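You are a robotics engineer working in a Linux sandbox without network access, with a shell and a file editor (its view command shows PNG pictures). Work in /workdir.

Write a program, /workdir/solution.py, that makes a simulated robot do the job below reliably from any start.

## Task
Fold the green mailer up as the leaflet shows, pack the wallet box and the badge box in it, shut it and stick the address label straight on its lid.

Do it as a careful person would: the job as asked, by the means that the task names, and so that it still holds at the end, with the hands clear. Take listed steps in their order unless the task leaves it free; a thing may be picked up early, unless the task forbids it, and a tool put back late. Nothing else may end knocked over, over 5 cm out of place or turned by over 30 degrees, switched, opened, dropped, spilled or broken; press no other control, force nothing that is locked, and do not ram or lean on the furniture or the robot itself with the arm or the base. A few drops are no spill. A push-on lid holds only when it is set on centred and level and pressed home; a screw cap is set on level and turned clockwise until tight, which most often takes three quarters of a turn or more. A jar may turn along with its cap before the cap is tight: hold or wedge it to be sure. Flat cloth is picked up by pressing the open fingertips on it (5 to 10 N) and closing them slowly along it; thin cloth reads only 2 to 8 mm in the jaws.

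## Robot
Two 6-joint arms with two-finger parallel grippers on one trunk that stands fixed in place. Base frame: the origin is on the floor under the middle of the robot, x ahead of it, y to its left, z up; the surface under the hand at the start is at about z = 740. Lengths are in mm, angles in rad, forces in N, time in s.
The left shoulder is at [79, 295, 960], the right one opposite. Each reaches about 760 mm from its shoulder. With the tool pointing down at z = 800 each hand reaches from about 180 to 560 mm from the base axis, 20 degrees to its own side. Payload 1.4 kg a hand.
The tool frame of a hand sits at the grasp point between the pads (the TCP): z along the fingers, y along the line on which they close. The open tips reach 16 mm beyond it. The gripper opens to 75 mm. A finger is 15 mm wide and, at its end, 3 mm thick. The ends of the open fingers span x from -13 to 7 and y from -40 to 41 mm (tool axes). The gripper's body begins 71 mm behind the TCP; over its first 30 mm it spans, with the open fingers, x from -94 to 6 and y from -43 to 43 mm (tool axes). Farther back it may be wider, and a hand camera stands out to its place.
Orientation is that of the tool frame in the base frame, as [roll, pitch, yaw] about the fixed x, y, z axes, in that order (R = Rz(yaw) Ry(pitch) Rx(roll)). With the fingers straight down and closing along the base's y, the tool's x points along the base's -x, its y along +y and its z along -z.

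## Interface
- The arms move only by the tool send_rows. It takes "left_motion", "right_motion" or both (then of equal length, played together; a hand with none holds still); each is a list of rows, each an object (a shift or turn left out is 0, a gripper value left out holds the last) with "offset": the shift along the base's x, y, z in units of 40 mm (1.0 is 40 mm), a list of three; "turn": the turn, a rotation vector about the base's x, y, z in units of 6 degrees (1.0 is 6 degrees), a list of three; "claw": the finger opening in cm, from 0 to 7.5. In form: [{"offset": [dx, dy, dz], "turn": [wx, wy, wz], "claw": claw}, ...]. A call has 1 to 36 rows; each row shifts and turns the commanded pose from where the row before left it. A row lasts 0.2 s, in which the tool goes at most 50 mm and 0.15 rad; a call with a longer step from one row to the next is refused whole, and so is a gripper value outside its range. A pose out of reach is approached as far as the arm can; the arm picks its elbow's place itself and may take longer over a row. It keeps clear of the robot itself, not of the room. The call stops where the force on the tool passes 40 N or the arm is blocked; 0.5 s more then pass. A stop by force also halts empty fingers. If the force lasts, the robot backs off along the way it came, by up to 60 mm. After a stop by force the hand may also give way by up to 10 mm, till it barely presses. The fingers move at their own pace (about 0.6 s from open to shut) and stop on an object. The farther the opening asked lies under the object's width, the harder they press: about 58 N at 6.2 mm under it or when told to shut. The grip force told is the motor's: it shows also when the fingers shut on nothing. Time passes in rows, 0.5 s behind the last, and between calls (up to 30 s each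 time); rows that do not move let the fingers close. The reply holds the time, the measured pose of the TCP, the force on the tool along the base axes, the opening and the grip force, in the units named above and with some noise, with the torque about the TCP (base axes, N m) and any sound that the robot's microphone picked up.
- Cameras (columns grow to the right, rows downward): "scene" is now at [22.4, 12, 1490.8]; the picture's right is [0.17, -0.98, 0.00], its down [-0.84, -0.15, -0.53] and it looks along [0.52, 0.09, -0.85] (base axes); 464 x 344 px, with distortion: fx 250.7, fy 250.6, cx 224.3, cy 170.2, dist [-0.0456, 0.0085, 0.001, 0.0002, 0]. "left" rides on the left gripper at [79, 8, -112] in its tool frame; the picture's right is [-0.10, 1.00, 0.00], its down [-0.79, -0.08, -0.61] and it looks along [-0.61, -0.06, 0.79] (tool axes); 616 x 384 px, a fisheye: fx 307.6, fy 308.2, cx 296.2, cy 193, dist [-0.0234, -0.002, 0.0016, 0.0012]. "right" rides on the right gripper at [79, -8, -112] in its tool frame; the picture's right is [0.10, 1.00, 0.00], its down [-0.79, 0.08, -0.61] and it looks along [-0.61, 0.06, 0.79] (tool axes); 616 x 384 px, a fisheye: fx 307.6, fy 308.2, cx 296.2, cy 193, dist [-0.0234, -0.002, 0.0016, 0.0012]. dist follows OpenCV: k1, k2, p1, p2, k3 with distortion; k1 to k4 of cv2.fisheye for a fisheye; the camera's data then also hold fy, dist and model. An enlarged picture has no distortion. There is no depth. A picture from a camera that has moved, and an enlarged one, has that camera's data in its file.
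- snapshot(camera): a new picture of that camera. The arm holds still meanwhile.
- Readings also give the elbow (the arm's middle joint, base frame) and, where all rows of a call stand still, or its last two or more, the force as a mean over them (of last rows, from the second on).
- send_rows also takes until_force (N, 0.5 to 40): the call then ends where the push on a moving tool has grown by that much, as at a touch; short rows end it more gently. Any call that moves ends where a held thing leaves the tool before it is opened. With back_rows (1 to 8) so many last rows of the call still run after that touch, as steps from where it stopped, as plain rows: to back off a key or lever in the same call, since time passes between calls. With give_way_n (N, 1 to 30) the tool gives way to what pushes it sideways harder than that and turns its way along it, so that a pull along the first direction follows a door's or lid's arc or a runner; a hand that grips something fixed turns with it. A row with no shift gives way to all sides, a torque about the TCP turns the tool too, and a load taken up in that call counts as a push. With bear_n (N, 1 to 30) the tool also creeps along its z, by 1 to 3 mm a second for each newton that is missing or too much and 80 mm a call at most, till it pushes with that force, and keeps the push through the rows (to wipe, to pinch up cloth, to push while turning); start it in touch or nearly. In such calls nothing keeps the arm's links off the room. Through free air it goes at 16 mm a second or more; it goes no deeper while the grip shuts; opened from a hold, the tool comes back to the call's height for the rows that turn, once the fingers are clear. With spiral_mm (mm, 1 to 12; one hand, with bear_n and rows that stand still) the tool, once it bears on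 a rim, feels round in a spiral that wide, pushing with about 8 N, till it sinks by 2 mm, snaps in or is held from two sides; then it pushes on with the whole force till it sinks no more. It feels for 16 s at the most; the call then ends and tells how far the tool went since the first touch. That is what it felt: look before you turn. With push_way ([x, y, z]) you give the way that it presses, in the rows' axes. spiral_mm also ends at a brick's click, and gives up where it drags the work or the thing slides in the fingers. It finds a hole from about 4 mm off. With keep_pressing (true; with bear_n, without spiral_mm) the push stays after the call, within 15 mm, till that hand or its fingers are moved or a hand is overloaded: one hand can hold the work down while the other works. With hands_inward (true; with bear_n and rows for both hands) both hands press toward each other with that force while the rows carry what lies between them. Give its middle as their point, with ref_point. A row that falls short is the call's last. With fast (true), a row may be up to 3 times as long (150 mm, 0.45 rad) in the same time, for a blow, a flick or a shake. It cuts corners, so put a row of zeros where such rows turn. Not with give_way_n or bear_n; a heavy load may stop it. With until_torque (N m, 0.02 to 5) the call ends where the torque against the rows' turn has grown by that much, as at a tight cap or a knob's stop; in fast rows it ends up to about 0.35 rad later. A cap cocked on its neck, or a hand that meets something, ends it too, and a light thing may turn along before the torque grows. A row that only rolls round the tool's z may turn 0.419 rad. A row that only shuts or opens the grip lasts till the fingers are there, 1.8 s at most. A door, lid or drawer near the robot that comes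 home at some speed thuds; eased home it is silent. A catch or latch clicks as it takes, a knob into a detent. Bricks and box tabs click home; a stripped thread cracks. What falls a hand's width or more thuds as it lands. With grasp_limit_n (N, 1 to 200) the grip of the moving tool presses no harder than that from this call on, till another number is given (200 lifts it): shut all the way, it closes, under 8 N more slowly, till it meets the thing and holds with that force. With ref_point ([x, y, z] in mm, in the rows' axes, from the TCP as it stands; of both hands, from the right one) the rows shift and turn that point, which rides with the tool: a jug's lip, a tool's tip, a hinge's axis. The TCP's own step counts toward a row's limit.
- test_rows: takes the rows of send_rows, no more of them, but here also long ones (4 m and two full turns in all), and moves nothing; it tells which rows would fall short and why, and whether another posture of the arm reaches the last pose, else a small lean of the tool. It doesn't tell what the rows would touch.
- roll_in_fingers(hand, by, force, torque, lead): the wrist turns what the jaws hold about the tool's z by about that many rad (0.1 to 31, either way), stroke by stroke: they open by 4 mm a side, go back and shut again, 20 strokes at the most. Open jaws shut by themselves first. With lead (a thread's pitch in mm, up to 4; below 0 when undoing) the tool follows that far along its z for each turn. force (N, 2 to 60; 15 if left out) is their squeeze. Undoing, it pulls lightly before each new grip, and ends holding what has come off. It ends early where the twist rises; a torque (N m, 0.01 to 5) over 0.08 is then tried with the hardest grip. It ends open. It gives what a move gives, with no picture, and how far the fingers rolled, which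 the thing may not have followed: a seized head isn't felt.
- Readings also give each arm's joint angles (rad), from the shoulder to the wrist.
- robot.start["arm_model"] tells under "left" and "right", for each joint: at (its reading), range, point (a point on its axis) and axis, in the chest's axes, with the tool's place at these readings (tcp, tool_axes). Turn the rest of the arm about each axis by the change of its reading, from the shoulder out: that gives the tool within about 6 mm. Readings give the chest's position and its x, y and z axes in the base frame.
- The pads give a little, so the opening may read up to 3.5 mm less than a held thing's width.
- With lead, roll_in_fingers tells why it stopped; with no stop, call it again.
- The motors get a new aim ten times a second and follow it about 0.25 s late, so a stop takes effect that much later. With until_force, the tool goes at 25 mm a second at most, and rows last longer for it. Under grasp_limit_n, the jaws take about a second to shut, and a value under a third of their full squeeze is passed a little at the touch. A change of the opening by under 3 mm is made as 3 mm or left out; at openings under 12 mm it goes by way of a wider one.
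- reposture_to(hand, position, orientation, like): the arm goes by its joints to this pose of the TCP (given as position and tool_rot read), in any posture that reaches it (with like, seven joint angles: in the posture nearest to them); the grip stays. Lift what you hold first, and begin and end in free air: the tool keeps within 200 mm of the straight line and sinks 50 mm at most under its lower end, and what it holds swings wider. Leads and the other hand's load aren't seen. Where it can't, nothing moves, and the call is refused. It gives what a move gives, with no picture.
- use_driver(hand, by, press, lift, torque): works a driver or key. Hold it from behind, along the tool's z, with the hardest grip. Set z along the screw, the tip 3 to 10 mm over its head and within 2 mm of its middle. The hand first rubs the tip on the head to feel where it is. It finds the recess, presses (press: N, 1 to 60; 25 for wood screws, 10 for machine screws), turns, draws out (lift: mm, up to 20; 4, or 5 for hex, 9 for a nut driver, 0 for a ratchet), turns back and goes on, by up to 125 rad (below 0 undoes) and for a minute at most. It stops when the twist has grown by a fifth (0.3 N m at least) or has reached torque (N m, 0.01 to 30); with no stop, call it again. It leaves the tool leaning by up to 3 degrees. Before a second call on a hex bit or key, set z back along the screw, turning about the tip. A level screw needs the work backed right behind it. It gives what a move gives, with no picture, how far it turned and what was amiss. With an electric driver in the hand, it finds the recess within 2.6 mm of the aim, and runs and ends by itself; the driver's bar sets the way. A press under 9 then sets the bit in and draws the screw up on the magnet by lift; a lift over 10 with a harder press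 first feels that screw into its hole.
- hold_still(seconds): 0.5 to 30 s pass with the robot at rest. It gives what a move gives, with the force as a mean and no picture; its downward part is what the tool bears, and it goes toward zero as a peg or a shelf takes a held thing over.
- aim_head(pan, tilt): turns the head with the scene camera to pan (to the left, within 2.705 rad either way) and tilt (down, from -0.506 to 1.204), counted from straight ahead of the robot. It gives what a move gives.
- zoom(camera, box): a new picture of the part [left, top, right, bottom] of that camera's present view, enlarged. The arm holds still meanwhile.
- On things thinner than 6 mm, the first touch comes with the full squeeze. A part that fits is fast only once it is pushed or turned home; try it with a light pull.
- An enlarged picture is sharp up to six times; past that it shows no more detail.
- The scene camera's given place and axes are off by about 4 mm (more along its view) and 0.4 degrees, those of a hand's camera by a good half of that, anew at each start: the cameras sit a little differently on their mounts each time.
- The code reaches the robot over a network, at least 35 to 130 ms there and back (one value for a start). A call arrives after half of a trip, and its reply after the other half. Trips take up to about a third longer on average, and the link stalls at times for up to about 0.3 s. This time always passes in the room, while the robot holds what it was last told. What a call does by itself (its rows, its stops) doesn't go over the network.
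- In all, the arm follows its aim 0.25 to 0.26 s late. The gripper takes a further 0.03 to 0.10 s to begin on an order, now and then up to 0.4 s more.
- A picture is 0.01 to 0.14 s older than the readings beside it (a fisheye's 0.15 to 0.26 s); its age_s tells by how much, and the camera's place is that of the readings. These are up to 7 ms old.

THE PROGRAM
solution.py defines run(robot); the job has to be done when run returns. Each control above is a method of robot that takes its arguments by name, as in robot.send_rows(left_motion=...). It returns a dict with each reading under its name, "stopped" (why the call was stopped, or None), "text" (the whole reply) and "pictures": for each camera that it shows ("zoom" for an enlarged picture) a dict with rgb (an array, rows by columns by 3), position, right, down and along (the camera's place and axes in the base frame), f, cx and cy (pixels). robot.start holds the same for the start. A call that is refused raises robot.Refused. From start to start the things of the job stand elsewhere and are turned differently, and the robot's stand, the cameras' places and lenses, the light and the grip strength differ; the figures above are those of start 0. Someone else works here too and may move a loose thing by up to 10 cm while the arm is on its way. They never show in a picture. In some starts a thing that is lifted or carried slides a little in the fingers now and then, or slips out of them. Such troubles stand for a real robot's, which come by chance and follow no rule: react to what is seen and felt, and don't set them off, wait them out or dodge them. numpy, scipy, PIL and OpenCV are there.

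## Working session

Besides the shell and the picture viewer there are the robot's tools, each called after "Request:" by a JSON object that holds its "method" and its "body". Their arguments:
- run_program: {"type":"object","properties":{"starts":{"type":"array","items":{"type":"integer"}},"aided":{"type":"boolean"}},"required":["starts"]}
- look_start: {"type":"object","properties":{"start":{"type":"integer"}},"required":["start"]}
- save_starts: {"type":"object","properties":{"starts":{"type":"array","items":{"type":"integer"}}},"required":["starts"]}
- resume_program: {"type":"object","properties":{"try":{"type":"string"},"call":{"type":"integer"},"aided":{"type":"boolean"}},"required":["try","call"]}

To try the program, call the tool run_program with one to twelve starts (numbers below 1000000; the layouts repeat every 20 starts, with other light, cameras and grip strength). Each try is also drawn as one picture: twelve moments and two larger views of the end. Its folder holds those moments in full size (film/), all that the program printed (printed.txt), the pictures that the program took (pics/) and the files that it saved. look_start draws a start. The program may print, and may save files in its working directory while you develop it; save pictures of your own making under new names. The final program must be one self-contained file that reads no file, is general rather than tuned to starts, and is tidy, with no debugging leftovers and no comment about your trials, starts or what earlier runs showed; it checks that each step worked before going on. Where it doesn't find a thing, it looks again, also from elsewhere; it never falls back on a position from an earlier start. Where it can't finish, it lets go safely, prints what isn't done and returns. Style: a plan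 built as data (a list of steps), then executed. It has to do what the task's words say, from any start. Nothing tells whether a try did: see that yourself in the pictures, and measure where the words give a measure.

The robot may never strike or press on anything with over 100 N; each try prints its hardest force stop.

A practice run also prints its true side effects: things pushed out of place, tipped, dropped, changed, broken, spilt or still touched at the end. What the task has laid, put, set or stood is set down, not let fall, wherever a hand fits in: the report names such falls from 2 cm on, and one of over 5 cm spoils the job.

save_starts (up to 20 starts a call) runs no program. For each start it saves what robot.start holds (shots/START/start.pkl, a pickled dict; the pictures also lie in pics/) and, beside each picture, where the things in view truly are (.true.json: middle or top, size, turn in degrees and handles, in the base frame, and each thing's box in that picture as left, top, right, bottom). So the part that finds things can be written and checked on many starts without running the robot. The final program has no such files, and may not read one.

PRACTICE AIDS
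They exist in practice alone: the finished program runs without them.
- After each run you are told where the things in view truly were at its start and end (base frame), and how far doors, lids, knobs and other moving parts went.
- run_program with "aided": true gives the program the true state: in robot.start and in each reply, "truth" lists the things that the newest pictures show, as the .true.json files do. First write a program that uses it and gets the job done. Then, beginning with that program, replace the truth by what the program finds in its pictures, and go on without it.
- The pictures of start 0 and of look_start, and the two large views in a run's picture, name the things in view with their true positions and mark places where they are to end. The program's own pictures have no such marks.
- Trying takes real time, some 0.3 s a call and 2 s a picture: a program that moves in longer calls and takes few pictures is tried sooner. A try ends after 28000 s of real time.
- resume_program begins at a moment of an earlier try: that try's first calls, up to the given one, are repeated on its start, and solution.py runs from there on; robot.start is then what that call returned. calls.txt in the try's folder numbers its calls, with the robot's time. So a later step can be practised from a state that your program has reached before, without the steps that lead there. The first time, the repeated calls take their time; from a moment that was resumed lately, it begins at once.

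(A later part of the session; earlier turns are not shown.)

```bash
cd /workdir; cat dev/b_blank.py dev/c_model.py
```

```text
# ---------------------------------------------------------------- the flat blank

# The mailer's frame lies on the table under the middle of its base: x to the right, y toward the lid.
HALF_OUTLINE = [(10.5, -110.3), (80.3, -110.3), (80.3, -108.5), (102.5, -107), (127.3, -92.7), (127.3, -58),
                (124, -54.5), (124, -52.7), (143, -52.7), (143, -48.7), (206, -45.7), (206, 45.7), (143, 48.7),
                (143, 52.7), (124, 52.7), (124, 54.5), (127.3, 58), (127.3, 92.7), (102.5, 106.7), (80.3, 108.3),
                (80.3, 110.3), (72.5, 113), (85, 116), (97, 124), (110, 138), (121.7, 155), (121.7, 185.3),
                (72.5, 202.7), (72.5, 210), (67.5, 210), (67.5, 242), (66, 249.7), (61.6, 256.1), (55.2, 260.5),
                (47.5, 262)]
OUTLINE = np.array(HALF_OUTLINE + [(-x, y) for x, y in HALF_OUTLINE[::-1]] + [(-7.4, -102.9), (0, -99.8), (7.4, -102.9)])
CARD, WALL = 3.0, 61.0


def rim(outline, step=4.0, z=CARD):
    """Points along an anticlockwise outline, and the outward direction at each."""
    points, outward = [], []
    for a, b in zip(outline, np.roll(outline, -1, 0)):
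        length = np.linalg.norm(b - a)
        if length > 6:
            for t in np.linspace(2, length - 2, int(length / step)) / length:
                points.append([*(a + t * (b - a)), z])
                outward.append([(b - a)[1] / length, (a - b)[0] / length, 0])
    return np.array(points), np.array(outward)


def card_and_table(view):
    """Soft masks of green card and of bare table."""
    image = view.colours()
    green = np.nan_to_num(greenness(image), nan=0.03)
    masks = green > 0.05, (green < 0.015) & (np.nan_to_num(image.sum(-1)) > 150)
    return [cv2.GaussianBlur(m.astype(np.float32), (0, 0), 1.5) for m in masks]


def spot_blank(view):
    """The rough pose of the flat blank, by sliding and turning its shape over the green on the table."""
    cell = 4.0
    xs, ys = np.arange(-100, 1000, cell), np.arange(-750, 750, cell)
    green = greenness(view.from_above(pose((0, 0, TABLE)), xs, ys))
    votes = np.where(green > 0.05, 1.0, np.where(green < 0.0, -0.7, 0.0)).astype(np.float32)
    best = (0.0, None)
    for yaw in range(-180, 180, 3):
        shape = np.zeros((151, 151), np.uint8)
        corners = OUTLINE @ flat(0, 0, yaw)[:2, :2].T / cell + 75
        cv2.fillPoly(shape, [np.round(corners).astype(np.int32)], 1)
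        stamp = shape - 0.7 * (cv2.dilate(shape, np.ones((7, 7))) - shape)
        _, score, _, (col, row) = cv2.minMaxLoc(cv2.matchTemplate(votes, stamp.astype(np.float32), cv2.TM_CCORR))
        if score / shape.sum() > best[0]:
            best = (score / shape.sum(), flat(xs[col + 75], ys[row + 75], yaw))
    return best[1] if best[0] > 0.55 else None


def across(view, camera, points, outward):
    """Where rim points fall in a picture, and the outward direction across the rim there."""
    at = view.project(points, camera)
    along = view.project(points + np.cross((0, 0, 1), outward), camera) - at
    normal = np.column_stack([along[:, 1], -along[:, 0]]) / (np.linalg.norm(along, axis=1)[:, None] + 1e-9)
    return at, normal * np.sign(((view.project(points + outward, camera) - at) * normal).sum(1))[:, None]


def sight_blank(view, blank, slop):
    """The camera's pose in the flat blank's frame and its covariance, from the blank's outline.

    slop is how far (degrees) the camera may point from where the view has it."""
    points, outward = rim(OUTLINE)
    card, table = card_and_table(view)
    image = view.colours()
    shade = np.ascontiguousarray(image[..., 1] - image[..., 0])
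    guess = inv(blank) @ view.pose

    def agreement(camera):
        inner = sample(card, view.project((points - 5 * outward)[None, ::3], camera))
        return np.nansum(inner * sample(table, view.project((points + 5 * outward)[None, ::3], camera)))

    turns = np.radians(np.arange(-slop, slop + 0.1, 1.0))
    camera = max((guess @ pose(rot=from_vector((a, b, c))) for a in turns for b in turns for c in turns[::2]),
                 key=agreement)
    trust = np.diag([0.003] * 3 + [100] * 3)
    for reach in (14, 10, 7, 5, 3, 3, 3):
        at, normal = across(view, camera, points, outward)
        offsets = np.arange(-reach - 3, reach + 3.01, 0.25)
        lines = at[:, None] + offsets[None, :, None] * normal[:, None]
        profile = sample(shade, lines)
        fall = np.nan_to_num(profile[:, 8:-16] - profile[:, 16:-8])
        fall *= (sample(card, lines)[:, :-24] > 0.6) & (sample(table, lines)[:, 24:] > 0.6)
        peak = fall.argmax(1)
        found = (fall.max(1) > 6) & (peak > 0) & (peak < fall.shape[1] - 1)
        seen = offsets[12:-12][peak]
        probes = np.diag([0.1] * 3 + [0.0005] * 3)
        jac = np.column_stack([((view.project(points, nudged(camera, d)) - at) * normal).sum(1) / d.max()
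                               for d in probes])
        step = np.zeros(6)
        for _ in range(8):
            weights = found / (1 + ((seen - jac @ step) / (reach / 5)) ** 2)
            information = jac.T @ (jac * weights[:, None]) + trust
            step = np.linalg.solve(information, jac.T @ (weights * seen) - trust @ gap(guess, camera))
        camera = nudged(camera, step)
    agreeing = found & (np.abs(seen - jac @ step) < 1.2)
    if agreeing.sum() < 70 or agreeing.sum() < 0.7 * found.sum():
        return None
    return camera, np.linalg.inv(information) * 1.5


def level(t):
    """The pose on the table that is nearest to t."""
    return flat(t[0, 3], t[1, 3], yaw_of(t))


class Calibration:
    """Finds the arms' joint errors, the cameras' mounts and the blank's pose from sightings of the blank."""

    WOBBLE = np.radians([0.1, 0.1, 0.05, 0.18, 0.13, 0.18])

    def __init__(self, rig, blank):
        self.rig, self.blank, self.sightings = rig, blank, []
        self.first_seen = np.r_[blank[:2, 3], yaw_of(blank), TABLE]

    def add(self, side, view):
        arm = self.rig.arms[side]
        first = sum(s[0] is arm for s in self.sightings) < 2
        sighting = sight_blank(view, self.blank, 8 if first else 3)
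        if sighting is not None:
            self.sightings.append((arm, arm.q.copy(), arm.slack.copy(), *sighting))
            self.solve()
        return sighting is not None

    def solve(self):
        arms = list(self.rig.arms.values())
        size = len(Arm.USUAL)
        usual = np.r_[Arm.USUAL, Arm.USUAL, self.first_seen]
        spread = np.r_[Arm.SPREAD, Arm.SPREAD, 4, 4, 0.3, 0.2]
        x = usual.copy()

        def camera(x, arm, q, slack):
            errors = x[size * arms.index(arm):][:size]
            return inv(flat(*x[-4:])) @ arm.true_tool(q, slack, errors) @ arm.lens(errors)

        for _ in range(3):
            information, pull = np.diag(spread ** -2.0), (usual - x) / spread**2
            for arm, q, slack, seen, covariance in self.sightings:
                now, jac = camera(x, arm, q, slack), np.zeros((6, len(x)))
                own = size * arms.index(arm)
                for i in [*range(own, own + size), -4, -3, -2, -1]:
                    probe = np.eye(len(x))[i] * spread[i] * 0.01
                    jac[:, i] = gap(now, camera(x + probe, arm, q, slack)) / probe[i]
                wobble = jac[:, own:own + 6] * self.WOBBLE
                weight = np.linalg.inv(covariance + wobble @ wobble.T + np.diag([0.2] * 3 + [1e-6] * 3))
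                information += jac.T @ weight @ jac
                pull += jac.T @ weight @ gap(now, seen)
            x += np.linalg.solve(information, pull)
        self.blank = flat(*x[-4:])
        for i, arm in enumerate(arms):
            arm.errors = x[size * i:][:size]
            arm.restart()


# ---------------------------------------------------------------- the mailer in space

def mailer_panels():
    """Each panel's parent, outline on the flat blank, and a point on and the way across its crease."""
    def box(x0, x1, y0, y1):
        return [(x0, y0), (x1, y0), (x1, y1), (x0, y1)]

    panels = {
        "base": (None, box(-83.1, 83.1, -51.5, 51.5), (0, 0), (0, 1)),
        "front wall": ("base", box(-80, 80, -110.3, -51.5), (0, -51.5), (0, -1)),
        "back wall": ("base", box(-80, 80, 51.5, 111), (0, 51.5), (0, 1)),
        "lid": ("back wall", box(-72, 72, 111, 210.5), (0, 111), (0, 1)),
        "flap": ("lid", [(-67.5, 210.5), (67.5, 210.5), (67.5, 248), (61, 258), (50, 262), (-50, 262), (-61, 258),
                         (-67.5, 248)], (0, 210.5), (0, 1))}
    ear = [(79.8, 54.5), (127.3, 55.5), (127.3, 92.7), (102.5, 107), (79.8, 108.4)]
    right_half = {
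        "front ear": ("front wall", [(x, -y) for x, y in ear[::-1]], (79.8, -80)),
        "back ear": ("back wall", ear, (79.8, 80)),
        "outer wall": ("base", box(83.1, 142.3, -52.7, 52.7), (83.1, 0)),
        "wall top": ("outer wall", box(142.3, 149.1, -50, 50), (142.3, 0)),
        "inner wall": ("wall top", [(149.1, -48.5), (206, -45.7), (206, 45.7), (149.1, 48.5)], (149.1, 0)),
        "wing": ("lid", [(71.5, 113), (86, 116), (100, 126), (121.7, 155), (121.7, 185.3), (71.5, 203)], (71.5, 160))}
    for side, way in (("left", -1), ("right", 1)):
        for name, (parent, outline, (x, y)) in right_half.items():
            panels[f"{side} {name}"] = (parent if parent in panels else f"{side} {parent}",
                                        [(way * a, b) for a, b in outline[::way]], (way * x, y), (way, 0))
    return {name: (parent, np.array(outline, float), np.array([*at, CARD / 2]), np.array([*out, 0.0]))
            for name, (parent, outline, at, out) in panels.items()}


PANELS = mailer_panels()
WAY = {"left": -1, "right": 1}


class Solid:
    """A convex outline with a thickness: from low to high along the z of its frame."""

    def __init__(self, name, frame, outline, low, high):
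        self.name, self.frame, self.outline, self.low, self.high = name, frame, np.array(outline, float), low, high
        edges = np.roll(self.outline, -1, 0) - self.outline
        normals = np.c_[unit(edges[:, ::-1] * (1, -1)), np.zeros(len(edges))]
        planes = np.vstack([normals, UP]) @ frame[:3, :3].T
        offsets = np.r_[(normals[:, :2] * self.outline).sum(1), (low + high) / 2] + planes @ frame[:3, 3]
        self.planes, self.offsets = planes.astype(np.float32), offsets.astype(np.float32)[:, None]

    def corners(self):
        return carry(self.frame, [(x, y, z) for z in (self.low, self.high) for x, y in self.outline])

    def distance(self, points):
        """How far points lie outside it (roughly, near its corners)."""
        d = self.planes @ np.reshape(points, (-1, 3)).T - self.offsets
        aside, over = d[:-1].max(0), np.abs(d[-1]) - (self.high - self.low) / 2
        outside = np.sqrt(np.maximum(aside, 0) ** 2 + np.maximum(over, 0) ** 2)
        return (outside + np.minimum(np.maximum(aside, over), 0)).reshape(np.shape(points)[:-1])


def block(name, frame, size, low=0.0):
    x, y = size[0] / 2, size[1] / 2
    return Solid(name, frame, [(-x, -y), (x, -y), (x, y), (-x, y)], low, size[2])


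class Mailer:
    """Where the mailer lies and how far (degrees) each crease is folded."""

    def __init__(self, place, angles=None):
        self.place, self.angles = place, {name: 0.0 for name in PANELS} | (angles or {})
        self.frames = {None: place}
        for name, (parent, _, at, out) in PANELS.items():
            self.frames[name] = self.frames[parent] @ about(at, np.cross(out, UP), self.angles[name])

    def folded(self, angles):
        return Mailer(self.place, self.angles | angles)

    def moved(self, place):
        return Mailer(place, self.angles)

    def at(self, panel, x, y, z=CARD / 2):
        """Where a point of the flat blank is now."""
        return carry(self.frames[panel], (x, y, z))

    def way(self, direction, panel="base"):
        return np.asarray(direction, float) @ self.frames[panel][:3, :3].T

    def solids(self):
        return [Solid(name, self.frames[name], outline, 0, CARD) for name, (_, outline, _, _) in PANELS.items()]


# ---------------------------------------------------------------- keeping clear

def hand_balls():
    """Balls (x, y, z, radius) in the tool frame that fill one shut finger, and those that fill the rest of a hand."""
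    finger = []
    for z in (15, 8, 0, -9, -20, -32, -45):
        radius = np.interp(z, (-45, -5, 16), (11, 3, 1.25))
        low, high = np.interp(z, (-45, -20, 16), (-70, -38, -4)) + 1.4 * radius, 7 - radius
        finger += [(x, radius, z, radius) for x in np.linspace(low, high, int((high - low) / 14) + 2)]
    body = [(x, y, -72, 17) for x in (-9, -44, -78) for y in (-28, 0, 28)]
    body += [(-44, 0, -105, 31), (-44, 0, -135, 31), (-44, 0, -166, 36), (8, 0, -122, 10), (32, 0, -122, 10),
             (56, 0, -122, 10), (84, 0, -121, 22)]
    return np.array(finger), np.array(body, float)


FINGER, BODY = hand_balls()
FINGERS = 2 * len(FINGER)
ARM_RADII = np.array([35, 40, 36, 36, 38, 48, 42, 42])
RADII = np.r_[FINGER[:, 3], FINGER[:, 3], BODY[:, 3], ARM_RADII]
# The gap wanted around each ball: small near the fingertips, which are meant to touch things.
WANTED = np.r_[np.tile(0.2 * np.linalg.norm(FINGER[:, :3] - TIP, axis=1), 2).clip(0, 10),
               [12] * len(BODY), [15] * len(ARM_RADII)]
# Toward the other arm the robot wants more room around each wrist motor.
SHY = RADII + 22 * (np.arange(len(RADII)) == FINGERS + len(BODY))
TOP = block("table", pose(), (4000, 4000, TABLE))
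ROBOT = [block("robot", pose((0, 0, 0)), (312, 860, 905))] + \
        [block("robot", pose((60, y, 0)), (90, 90, 1000), low=880) for y in (-300, 300)]
COARSE = np.r_[0:FINGERS:3, FINGERS:len(RADII)]
AMPLE = 1.5


def balls(arm, tools, width):
    """The middles of the balls that fill an arm, for tool poses and an opening."""
    own = np.vstack([(FINGER[:, :3] + (0, width / 2, 0)) * (1, way, 1) for way in (1, -1)] + [BODY[:, :3]])
    root, elbow, knuckle, _, motor = np.moveaxis(arm.forward(arm.solve(tools)[0])[1], -2, 0)
    links = [motor] + [knuckle + (elbow - knuckle) * t for t in np.linspace(0, 1, 5)]
    links += [elbow + (root - elbow) * t for t in (0.3, 0.6)]
    return np.concatenate([carry(tools, own), np.stack(links, -2)], -2)


def filling(arm, tools, width=0.0):
    """Balls (x, y, z, radius) that fill an arm in all of some poses."""
    points = balls(arm, tools, width)[..., COARSE, :].reshape(-1, 3)
    return np.c_[points, np.resize(SHY[COARSE], len(points))]


def ease(arm, tools, width, solids, touched=(), tips=False, other=None):
    """How easily an arm takes tool poses: 1 where joints and gaps have the room wanted, below 0 where they lack it.

    The fingers may meet the solids named in touched, and with tips their ends may meet anything.
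    other is the other arm's filling."""
    shape, tools = tools.shape[:-2], tools.reshape(-1, 4, 4)
    score = np.minimum(arm.solve(tools)[1] / 0.2, AMPLE)
    left = np.flatnonzero(score > -0.5)
    points = np.swapaxes(balls(arm, tools[left], width), 0, 1).astype(np.float32)
    wanted = WANTED if tips else np.maximum(WANTED, 10)
    for solid in [TOP, *ROBOT, *solids]:
        counted = wanted > 1.5
        counted[:FINGERS] &= solid.name not in touched
        counted[-2:] &= solid.name != "robot"
        gaps = solid.distance(points[counted]) - RADII[counted, None]
        found = (gaps / (20 if solid.name == "robot" else wanted[counted, None])).min(0)
        score[left] = np.minimum(score[left], found)
        if tips and (found < -0.5).any():
            left, points = left[found > -0.5], points[:, found > -0.5]
    if other is not None and len(left):
        mine = points[COARSE]
        near = other[cdist(other[:, :3], mine[:, ::20].reshape(-1, 3)).min(1) < 150]
        if len(near):
            apart = (cdist(near[:, :3], mine.reshape(-1, 3)) - near[:, 3:]).min(0).reshape(mine.shape[:2])
            score[left] = np.minimum(score[left], ((apart - SHY[COARSE, None]).min(0) - 8) / 16)
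    return score.reshape(shape)


def strongest(arm, tool):
    """The hardest downward push at a pose: the arm is aimed beyond it, neither too far nor into the robot."""
    q = arm.solve(tool)[0]
    _, points, axes = arm.chain(q)
    levers = np.cross(axes, carry(tool, TIP) - points)
    wind = -levers[:, 2] / arm.STIFFNESS
    forces = np.linspace(0, min(112 / np.linalg.norm(wind @ levers), 0.38 / np.linalg.norm(wind @ axes)), 12)
    aims = arm.forward(q + forces[:, None] * wind)[0]
    return forces[(ROBOT[0].distance(balls(arm, aims, 0)) - RADII)[:, :-2].min(1) > 8].max(initial=2)


def all_rotations(steepest=80):
    """Tool rotations, evenly spread, that lean from straight down by at most so many degrees."""
    rots = []
    for lean in range(0, steepest + 1, 10):
        for heading in np.linspace(0, 360, max(1, round(30 * np.sin(np.radians(lean)))), endpoint=False):
            rots += list(turn(UP, heading) @ turn((0, 1, 0), lean) @ turn(UP, np.arange(0, 360, 20) - heading)
                         @ pointing())
    return np.array(rots)


def thread(scores, rots, step=25):
    """The best chain of rotations, one for each row of scores, with no turn over step degrees between two rows."""
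    usable = np.flatnonzero(scores.max(0) > min(0, scores.max(1).min() - 0.1))
    scores, flat_rots = scores[:, usable], rots[usable].reshape(-1, 9).astype(np.float32)
    turns = np.degrees(np.arccos(np.clip((flat_rots @ flat_rots.T - 1) / 2, -1, 1)))
    turns = np.where(turns > step, 1e4, turns * 0.004)
    costs, trail = np.exp(-3 * scores.clip(-2)), []
    total = costs[0]
    for cost in costs[1:]:
        options = total[:, None] + turns
        trail.append(options.argmin(0))
        total = options.min(0) + cost
    chain = [total.argmin()]
    for back in trail[::-1]:
        chain.insert(0, back[chain[0]])
    return usable[chain], scores[np.arange(len(chain)), chain].min()
```

```bash
cd /workdir; cat dev/c_sight.py dev/c_things.py dev/d_hands.py
```

```text
# ---------------------------------------------------------------- seeing how the mailer is folded

HINGES = list(PANELS)[1:]


def panel_faces(name):
    """The faces of a panel, anticlockwise from outside, and whether each is green: cut edges are brown."""
    outline = PANELS[name][1]
    creases = [(at[:2], out[:2]) for other, (parent, _, at, out) in PANELS.items() if parent and name in (other, parent)]
    faces = [([(*p, CARD) for p in outline], 1), ([(*p, 0) for p in outline[::-1]], 1)]
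    for a, b in zip(outline, np.roll(outline, -1, 0)):
        creased = any(abs((a - at) @ out) + abs((b - at) @ out) < 3 for at, out in creases)
        faces.append(([(*a, 0), (*b, 0), (*b, CARD), (*a, CARD)], int(creased)))
    return [(list(PANELS).index(name), corners + corners[-1:] * (8 - len(corners)), green) for corners, green in faces]


OWNERS, CORNERS, GREEN = map(np.array, zip(*[face for name in PANELS for face in panel_faces(name)]))


def ramp(value, low, high):
    return np.clip((value - low) / (high - low), 0, 1).astype(np.float32)


class Tints:
    """For each pixel, how surely it shows green card, something yellow, dark or white, or the wooden table."""

    def __init__(self, view):
        image, self.known = cv2.GaussianBlur(view.rgb.astype(np.float32), (0, 0), 0.5), view.hidden == 0
        total = image.sum(-1) + 15
        lead = (image[..., 1] - image[..., ::2].max(-1)) / total
        full = np.median(lead[lead > 0.04]) if (lead > 0.04).any() else 0.12
        self.green = ramp(lead / max(full, 0.08), 0.1, 0.7)
        warm = (lead < 0.01) & (image[..., 0] - image[..., 2] > 0.045 * total) & (total > 200)
        ratio = (image + 5) / ((np.median(image[warm], 0) if warm.any() else np.array([180, 160, 125])) + 5)
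        cool, light = np.log(ratio[..., 2] / ratio[..., 0]), ratio.mean(-1)
        self.yellow = ramp(-cool, 0.35, 0.65) * ramp(light, 0.25, 0.4)
        self.dark = ramp(light, 0.8, 0.45) * ramp(cool - np.minimum(light - 0.4, 0), 0.05, 0.2) * (1 - self.green)
        self.white = ramp(light, 0.7, 0.95) * ramp(cool, 0.12, 0.24) * (1 - self.green)
        self.wood = np.clip(1 - self.green - self.yellow - self.dark - self.white, 0, 1) * ramp(light, 0.25, 0.4)

    def votes(self, tint):
        """For each pixel: 1 for the tint, -1 for card or table, 0 for what is hidden or may be print."""
        return (getattr(self, tint) - self.wood - self.green * (tint != "green")) * self.known


def closed(mask, size):
    return cv2.morphologyEx(mask, cv2.MORPH_CLOSE, cv2.getStructuringElement(cv2.MORPH_ELLIPSE, (size, size)))


def opened(mask, size):
    return 1 - closed(1 - mask, size)


def draw(view, mailer):
    """Where an enlarged picture would show the mailer's green."""
    frames = inv(view.pose) @ np.array([mailer.frames[name] for name in PANELS])
    corners = carry(frames[OWNERS], CORNERS)
    normals = np.cross(corners[:, 1] - corners[:, 0], corners[:, 2] - corners[:, 1])
    offsets = (normals * corners[:, 0]).sum(1)
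    at = corners[..., :2] / corners[..., 2:] * view.focal + view.centre
    size = view.rgb.shape[1::-1]
    low, high = np.clip(at.min(1), 0, size).astype(int), np.clip(at.max(1) + 2, 0, size).astype(int)
    u, v = [((np.arange(n) - c) / f).astype(np.float32) for n, c, f in zip(size, view.centre, view.focal)]
    nearness, green = np.zeros((2, *size[::-1]), np.float32)
    for i in np.flatnonzero((offsets < 0) & (high > low).all(1)):
        (left, top), (right, bottom) = low[i], high[i]
        inside = np.zeros((bottom - top, right - left), np.uint8)
        cv2.fillConvexPoly(inside, np.round((at[i] - low[i]) * 16).astype(np.int32), 1, shift=4)
        a, b, c = (normals[i] / offsets[i]).tolist()
        near = np.minimum(a * u[left:right] + (b * v[top:bottom, None] + c), 1 / corners[i, :, 2].min(), dtype=np.float32)
        shown = (inside > 0) & (near > nearness[top:bottom, left:right])
        np.copyto(nearness[top:bottom, left:right], near, where=shown)
        np.copyto(green[top:bottom, left:right], GREEN[i], where=shown)
    return green


class Fit:
    """Matches the mailer's model to an enlarged picture. A state is x, y, yaw and the angle of each crease."""

    STEPS = np.r_[0.6, 0.6, 0.25, [0.5 if name in ("back wall", "lid") else 1.0 for name in HINGES]]

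    def __init__(self, view, expected, unsure):
        tints = Tints(view)
        others = closed(opened(np.clip(2 * (tints.yellow + tints.dark + tints.white), 0, 1), 5), 15)
        self.view, self.seen, self.bare = view, tints.green, 1 - cv2.dilate(others, np.ones((3, 3)))
        self.expected = self.state(expected)
        self.spread = np.r_[200, 200, 60, [50 if name in unsure else 4 for name in HINGES]]

    @staticmethod
    def state(mailer):
        return np.r_[mailer.place[:2, 3], yaw_of(mailer.place), [mailer.angles[name] for name in HINGES]]

    @staticmethod
    def mailer(state):
        return Mailer(flat(*state[:3]), dict(zip(HINGES, state[3:])))

    def misfit(self, state, blur):
        wrong = cv2.GaussianBlur((draw(self.view, self.mailer(state)) - self.seen) * self.bare, (0, 0), blur)
        every = max(1, int(blur))
        return wrong[::every, ::every].ravel() * every * 0.45

    def cost(self, state):
        wrong = self.misfit(state, 1.0)
        return wrong @ wrong + 8 * np.log1p(((state - self.expected) / self.spread) ** 2 / 8).sum()

    def refine(self, state, free, blurs):
        state = state.copy()
        for blur in blurs:
            probes = np.diag(self.STEPS * blur)[free]
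            jac = np.array([(self.misfit(state + d, blur) - self.misfit(state - d, blur)) / (2 * d.sum()) for d in probes])
            for _ in range(3):
                off = ((state - self.expected) / self.spread)[free]
                pull = 1 / (1 + off**2 / 8) / self.spread[free] ** 2
                change = np.linalg.solve(jac @ jac.T + np.diag(pull + 0.1 / probes.sum(1) ** 2),
                                         -jac @ self.misfit(state, blur) - pull * off * self.spread[free])
                state[free] += change
                state[3:] = state[3:].clip(-5, 145)
        return state

    def sweep(self, state, index):
        """The best state that differs from this one in a single crease."""
        angles = np.r_[state[index], np.arange(0, 125, 3.0)]
        return min((np.r_[state[:index], angle, state[index + 1:]] for angle in angles), key=self.cost)

    def best(self, guesses):
        place, every = np.arange(3), np.arange(len(self.expected))
        unsure = [i for i in every[3:] if self.spread[i] > 10]
        state = min((self.refine(self.state(guess), place, (12, 6, 3)) for guess in guesses), key=self.cost)
        for swept in (unsure, unsure, every[3:]):
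            for index in swept:
                state = self.sweep(state, index)
            state = min(state, self.refine(state, every, (3, 1.5)), key=self.cost)
        drawn = draw(self.view, self.mailer(state))
        wrong = cv2.GaussianBlur((drawn - self.seen) * self.bare, (0, 0), 1.5) * cv2.dilate(drawn, np.ones((13, 13)))
        return self.mailer(state), (wrong**2).sum() / ((drawn * self.bare).sum() + 1)


# ---------------------------------------------------------------- seeing the other things

GOODS = {"wallet box": (85, 52, 18), "badge box": (80, 45, 17)}
COLOURS = {"wallet box": "dark", "badge box": "yellow"}
LABEL, FEEDER = (60, 85, 0), (120, 118, 75)
CELL = 4.0
XS, YS = np.arange(-100, 1100, CELL), np.arange(-850, 950, CELL)


def laid_out(view, image, z=TABLE):
    """An image of a view's size laid out on a level plane; rows follow YS and columns XS."""
    x, y = np.meshgrid(XS, YS)
    return np.nan_to_num(sample(image.astype(np.float32), view.project(np.stack([x, y, 0 * x + z], -1))))


def hide(view, points, radii=None):
    """Note that balls, or else the hull of the points, cover part of a view."""
    at = view.project(points).clip(-5000, 5000).astype(np.int32)
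    if radii is None:
        cv2.fillConvexPoly(view.hidden, cv2.convexHull(at), 1)
        return
    depths = carry(inv(view.pose), points)[:, 2]
    for place, depth, radius in zip(at.tolist(), depths, radii):
        if depth > radius:
            cv2.circle(view.hidden, place, int(view.focal[0] * radius / depth + 1), 1, -1)


def spot(layers, yaws, z=TABLE):
    """Slide and turn outlines over laid-out votes. Gives the best pose and its score, which is 1 at most."""
    half = int(max(np.linalg.norm(outline, axis=1).max() for _, outline in layers) / CELL) + 5
    best = (-1.0, None)
    for yaw in yaws:
        total = 0
        for votes, outline in layers:
            shape = np.zeros((2 * half + 1,) * 2, np.uint8)
            cv2.fillPoly(shape, [np.round(outline @ flat(0, 0, yaw)[:2, :2].T / CELL + half).astype(np.int32)], 1)
            stamp = shape - 0.7 * (cv2.dilate(shape, np.ones((7, 7))) - shape)
            total = total + cv2.matchTemplate(votes, stamp.astype(np.float32), cv2.TM_CCORR) / (shape + stamp * (stamp < 0) * -1).sum()
        _, score, _, (col, row) = cv2.minMaxLoc(total / len(layers))
        if score > best[0]:
            best = (score, flat(XS[col + half], YS[row + half], yaw, z))
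    return best[::-1]


def match(view, votes, corners, guess):
    """Slide and turn a convex thing till it covers the most votes. Gives its pose and the mean vote on it."""
    def covered(place):
        shape = np.zeros(votes.shape, np.uint8)
        at = view.project(carry(place, corners)).clip(-2000, 2000)
        cv2.fillConvexPoly(shape, cv2.convexHull(np.round(at * 16).astype(np.int32)), 255, cv2.LINE_AA, 4)
        return (votes * shape).sum(), shape.sum() + 1

    moves = np.array([(x, y, 0, 0, 0, yaw / 45) for x in (0, -1, 1) for y in (0, -1, 1) for yaw in (0, -1, 1)])
    for step in (8, 8, 4, 4, 2, 2, 1, 1, 0.5, 0.5, 0.25):
        guess = max((nudged(guess, move * step) for move in moves), key=lambda place: covered(place)[0])
    return guess, np.divide(*covered(guess))


def table_edges(view):
    """The x of the table's near edge and the y of its left one."""
    tints = Tints(view)
    top = laid_out(view, (tints.wood + tints.green + tints.yellow - 0.5) * tints.known)
    near = XS[top[np.abs(YS - 100) < 350][:, XS < 450].sum(0)[::-1].cumsum()[::-1].argmax()]
    return near, YS[YS > 0][top[YS > 0][:, np.abs(XS - near - 200) < 180].sum(1).cumsum().argmax()]


def spot_leaflet(view, near):
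    """The pose of the white leaflet that stands behind the work, 40 mm behind its foot."""
    within = (np.abs(XS - near - 480) < 200) * (np.abs(YS - 50) < 500)[:, None]
    votes = laid_out(view, Tints(view).votes("white")) * within
    return spot([(votes, block("leaflet", pose(), (350, 80, 0)).outline)], range(-120, -59, 3))


def spot_label(view, within):
    tints, top = Tints(view), TABLE + FEEDER[2]
    white, dark = (laid_out(view, (2 * tint - 1) * tints.known, top) * within for tint in (tints.white, tints.dark))
    around = np.array([(-60, -19), (-32, -19), (-32, 44), (32, 44), (32, -19), (60, -19), (60, 99), (-60, 99)])
    return spot([(white, block("label", pose(), LABEL).outline), (dark, around)], range(-180, 180, 5), top)


def spot_box(view, name, within):
    size = GOODS[name]
    votes = laid_out(view, Tints(view).votes(COLOURS[name]), TABLE + size[2] / 2) * within
    return spot([(votes, block(name, pose(), size).outline)], range(0, 180, 6))


# ---------------------------------------------------------------- the hands at work

ROTATIONS = all_rotations()
OTHER = {"left": "right", "right": "left"}
ENOUGH = 0.05


class Stage(NamedTuple):
    """A moment of a push: where the fingertips are, the way they push, and the mailer's shape then."""
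    tip: np.ndarray
    way: np.ndarray
    mailer: Mailer
    touched: tuple = ()
    fit: object = None


class Hands:
    """Finds poses and ways for the hands that keep clear of what is on the table."""

    def __init__(self, rig, mailer=None):
        self.rig, self.arms, self.mailer, self.things = rig, rig.arms, mailer, {}
        self.floor, self.near, self.left = CARD, None, None

    def solids(self, mailer=None):
        mailer, things = mailer or self.mailer, list(self.things.values())
        if mailer is None:
            return things
        return mailer.solids() + [block("base", mailer.place @ pose((0, 12, 0)), (85, 52, self.floor))] * (self.floor > CARD) + things

    def filled(self, side):
        arm = self.arms[side]
        return filling(arm, arm.aim, arm.width)

    def home(self, side):
        return hand((265, 455 * self.arms[side].sign, 960))

    def travel(self, side, goal, claw=0.0):
        """Through free air to a pose, by way of poses above the start and the goal if need be."""
        arm = self.arms[side]
        stops = [arm.aim, goal, self.home(side)]
        for end in (arm.aim, goal):
            stops += [raised(end, h) for h in (40, 90, 160)] + [end @ pose((0, 0, -d)) for d in (40, 90)]
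            stops += [pose(d) @ end for d in ((0, 80 * arm.sign, 30), (-60, 0, 50), (0, 130 * arm.sign, 120))]
        stops += [hand((x, y * arm.sign, z), (lean, -lean * arm.sign, -1), (-1, arm.sign, 0))
                  for x, y, z, lean in ((300, 220, 920, 0.2), (330, 120, 1000, 0.6), (430, 280, 920, 0.5))]
        q, room = arm.solve(np.array(stops))
        q = q[(room > 0.08) | (np.arange(len(q)) < 2)]
        solids, other = self.solids(), self.filled(OTHER[side])

        def toll(first, second, count):
            tools = arm.forward(np.linspace(q[first], q[second], count, axis=1))[0]
            scores = np.minimum(*[ease(arm, tools, width, solids, other=other) for width in (claw, arm.width)]).clip(-2)
            lengths = np.linalg.norm(np.diff(carry(tools, TIP), axis=1), axis=-1).sum(1)
            lengths += 60 * np.abs(q[first] - q[second]).max(1)
            narrows = (scores[:, [0, -1]].min(1) - scores.min(1)) * (scores.min(1) < 1.3)
            return 40 + lengths * (1 + 30 * np.exp(-4 * scores).mean(1)) + 1500 * narrows

        costs, checked = np.zeros((len(q), len(q))), set()
        costs[np.triu_indices(len(q), 1)] = toll(*np.triu_indices(len(q), 1), 7)
        while True:
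            before, route = dijkstra(costs, directed=False, indices=1, return_predecessors=True)[1], [0]
            while route[-1] != 1:
                route.append(before[route[-1]])
            fresh = {tuple(sorted(leg)) for leg in zip(route, route[1:])} - checked
            if not fresh:
                break
            checked |= fresh
            first, second = np.array(list(fresh)).T
            costs[first, second] = toll(first, second, 50)
        marks = []
        for a, b in zip(q[route], q[route[1:]]):
            count = int(np.abs(b - a).max() / 0.085) + 2
            marks += [Mark(tool) for tool in arm.forward(np.linspace(a, b, count)[1:])[0]]
            marks.append(marks[-1])
        marks[len(marks) // 3] = marks[len(marks) // 3]._replace(claw=claw)
        arm.load = np.zeros(6)
        self.rig.move({side: marks}, step=45)
        arm.learn_friction()

    def draw_back(self, *sides):
        for side in sides or SIDES:
            if np.linalg.norm(gap(self.arms[side].aim, self.home(side))[:3]) > 30:
                self.travel(side, self.home(side))

    def clear(self):
        """Let go of the mailer and take both hands out of the way."""
        for side in sorted(SIDES, key=lambda side: np.linalg.norm(self.arms[side].wanted)) * 3:
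            arm = self.arms[side]
            try:
                if arm.tip()[2] < TABLE + 150 and (arm.adrift or np.linalg.norm(arm.wanted) > 0.5):
                    claw = arm.width + 15 if 1.5 < arm.width < 60 and (arm.adrift or not arm.claw) else None
                    self.rig.move({side: [Mark(arm.tool(), claw, rows=3), arm.tool() @ pose((0, 0, -45))]}, step=12)
                self.draw_back(side)
            except Trouble:
                continue
        for side in SIDES:
            if self.arms[side].adrift:
                self.rig.anchor(side)

    def rate(self, side, paths, widths, shapes=None, touched=(), other=None):
        """The least ease along each of several paths (paths by moments)."""
        q, room = self.arms[side].solve(paths)
        scores = np.minimum(np.minimum(room.min(1) / 0.2, (1.2 - np.abs(np.diff(q, axis=1)).max((1, 2))) / 0.3), AMPLE)
        for i, width in enumerate(np.broadcast_to(widths, paths.shape[1])):
            left = scores > -0.3
            scores[left] = np.minimum(scores[left], ease(
                self.arms[side], paths[left, i], width, self.solids(shapes and shapes[i]), touched, True, other))
        return scores

    def lay_out(self, side, stages, other=None):
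        """Poses in which the shut fingertips go through the stages, and the least ease among them."""
        tools, scores = [], []
        for stage in stages:
            reach = np.abs(stage.way @ ROTATIONS[:, :, :2]) @ (5.5, 2.5)
            tools.append(holding(ROTATIONS, TIP, stage.tip - reach[:, None] * stage.way))
            fits = np.minimum(stage.fit(ROTATIONS), AMPLE) if stage.fit else np.full(len(ROTATIONS), AMPLE)
            fits[fits > -0.5] = np.minimum(fits[fits > -0.5], ease(
                self.arms[side], tools[-1][fits > -0.5], 0, self.solids(stage.mailer), stage.touched, True, other))
            scores.append(fits)
        chain, least = thread(np.array(scores), ROTATIONS)
        return np.array(tools)[np.arange(len(chain)), chain], least

    def find_hold(self, side, spots, shapes, other, width=0):
        """The best pose in which to press on one of some spots of the blank, and its ease.

        With a width, the two fingertips press side by side, so that the blank can't turn about them."""
        rots = ROTATIONS[ROTATIONS[:, 2, 2] < -0.45]
        if width:
            rots = np.concatenate([self.mailer.place[:3, :3] @ turn(UP, yaw) @ turn((0, 1, 0), np.arange(-50, 51, 10))
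                                   @ pointing() for yaw in (0, -20, 20, 180, 160, 200)])
        tools = np.concatenate([hand_on(rots, self.mailer.at("base", x, y, self.floor)) for x, y in spots])
        arm = self.arms[side]
        scores = np.minimum(ease(arm, raised(tools, 25), width, self.solids(), tips=True, other=other),
                            ease(arm, tools, width, [], tips=True, other=other))
        for shape in shapes:
            left = scores > -0.3
            scores[left] = np.minimum(scores[left], ease(arm, tools[left], width, self.solids(shape), ("base",), True))
        best = (np.minimum(scores, 1.3) - 0.4 * tools[:, 2, 2] - 0.04 * np.repeat(np.arange(len(spots)), len(rots))).argmax()
        return Mark(tools[best], width), scores[best]

    def press(self, side, hold, force=24.0):
        """Set the fingertips down and bear on them."""
        tool = hold.tool
        force = min(force, strongest(self.arms[side], tool))
        self.travel(side, raised(tool, 25), hold.claw)
        self.rig.move({side: [raised(tool, 6), Mark(tool, force=-2 * UP, rows=2),
                              Mark(tool, force=-force * UP, rows=5)]}, step=8)

    def let_go(self, side, height=25):
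        arm = self.arms[side]
        self.rig.move({side: [Mark(arm.tool(), rows=2), raised(arm.tool(), height)]}, step=12)


def hand_on(rots, place):
    """Poses in which the shut fingertips rest on a level surface at a place."""
    return holding(rots, TIP, place + (np.abs(rots[..., 2, :2]) @ (5.5, 2.5))[..., None] * UP)
```

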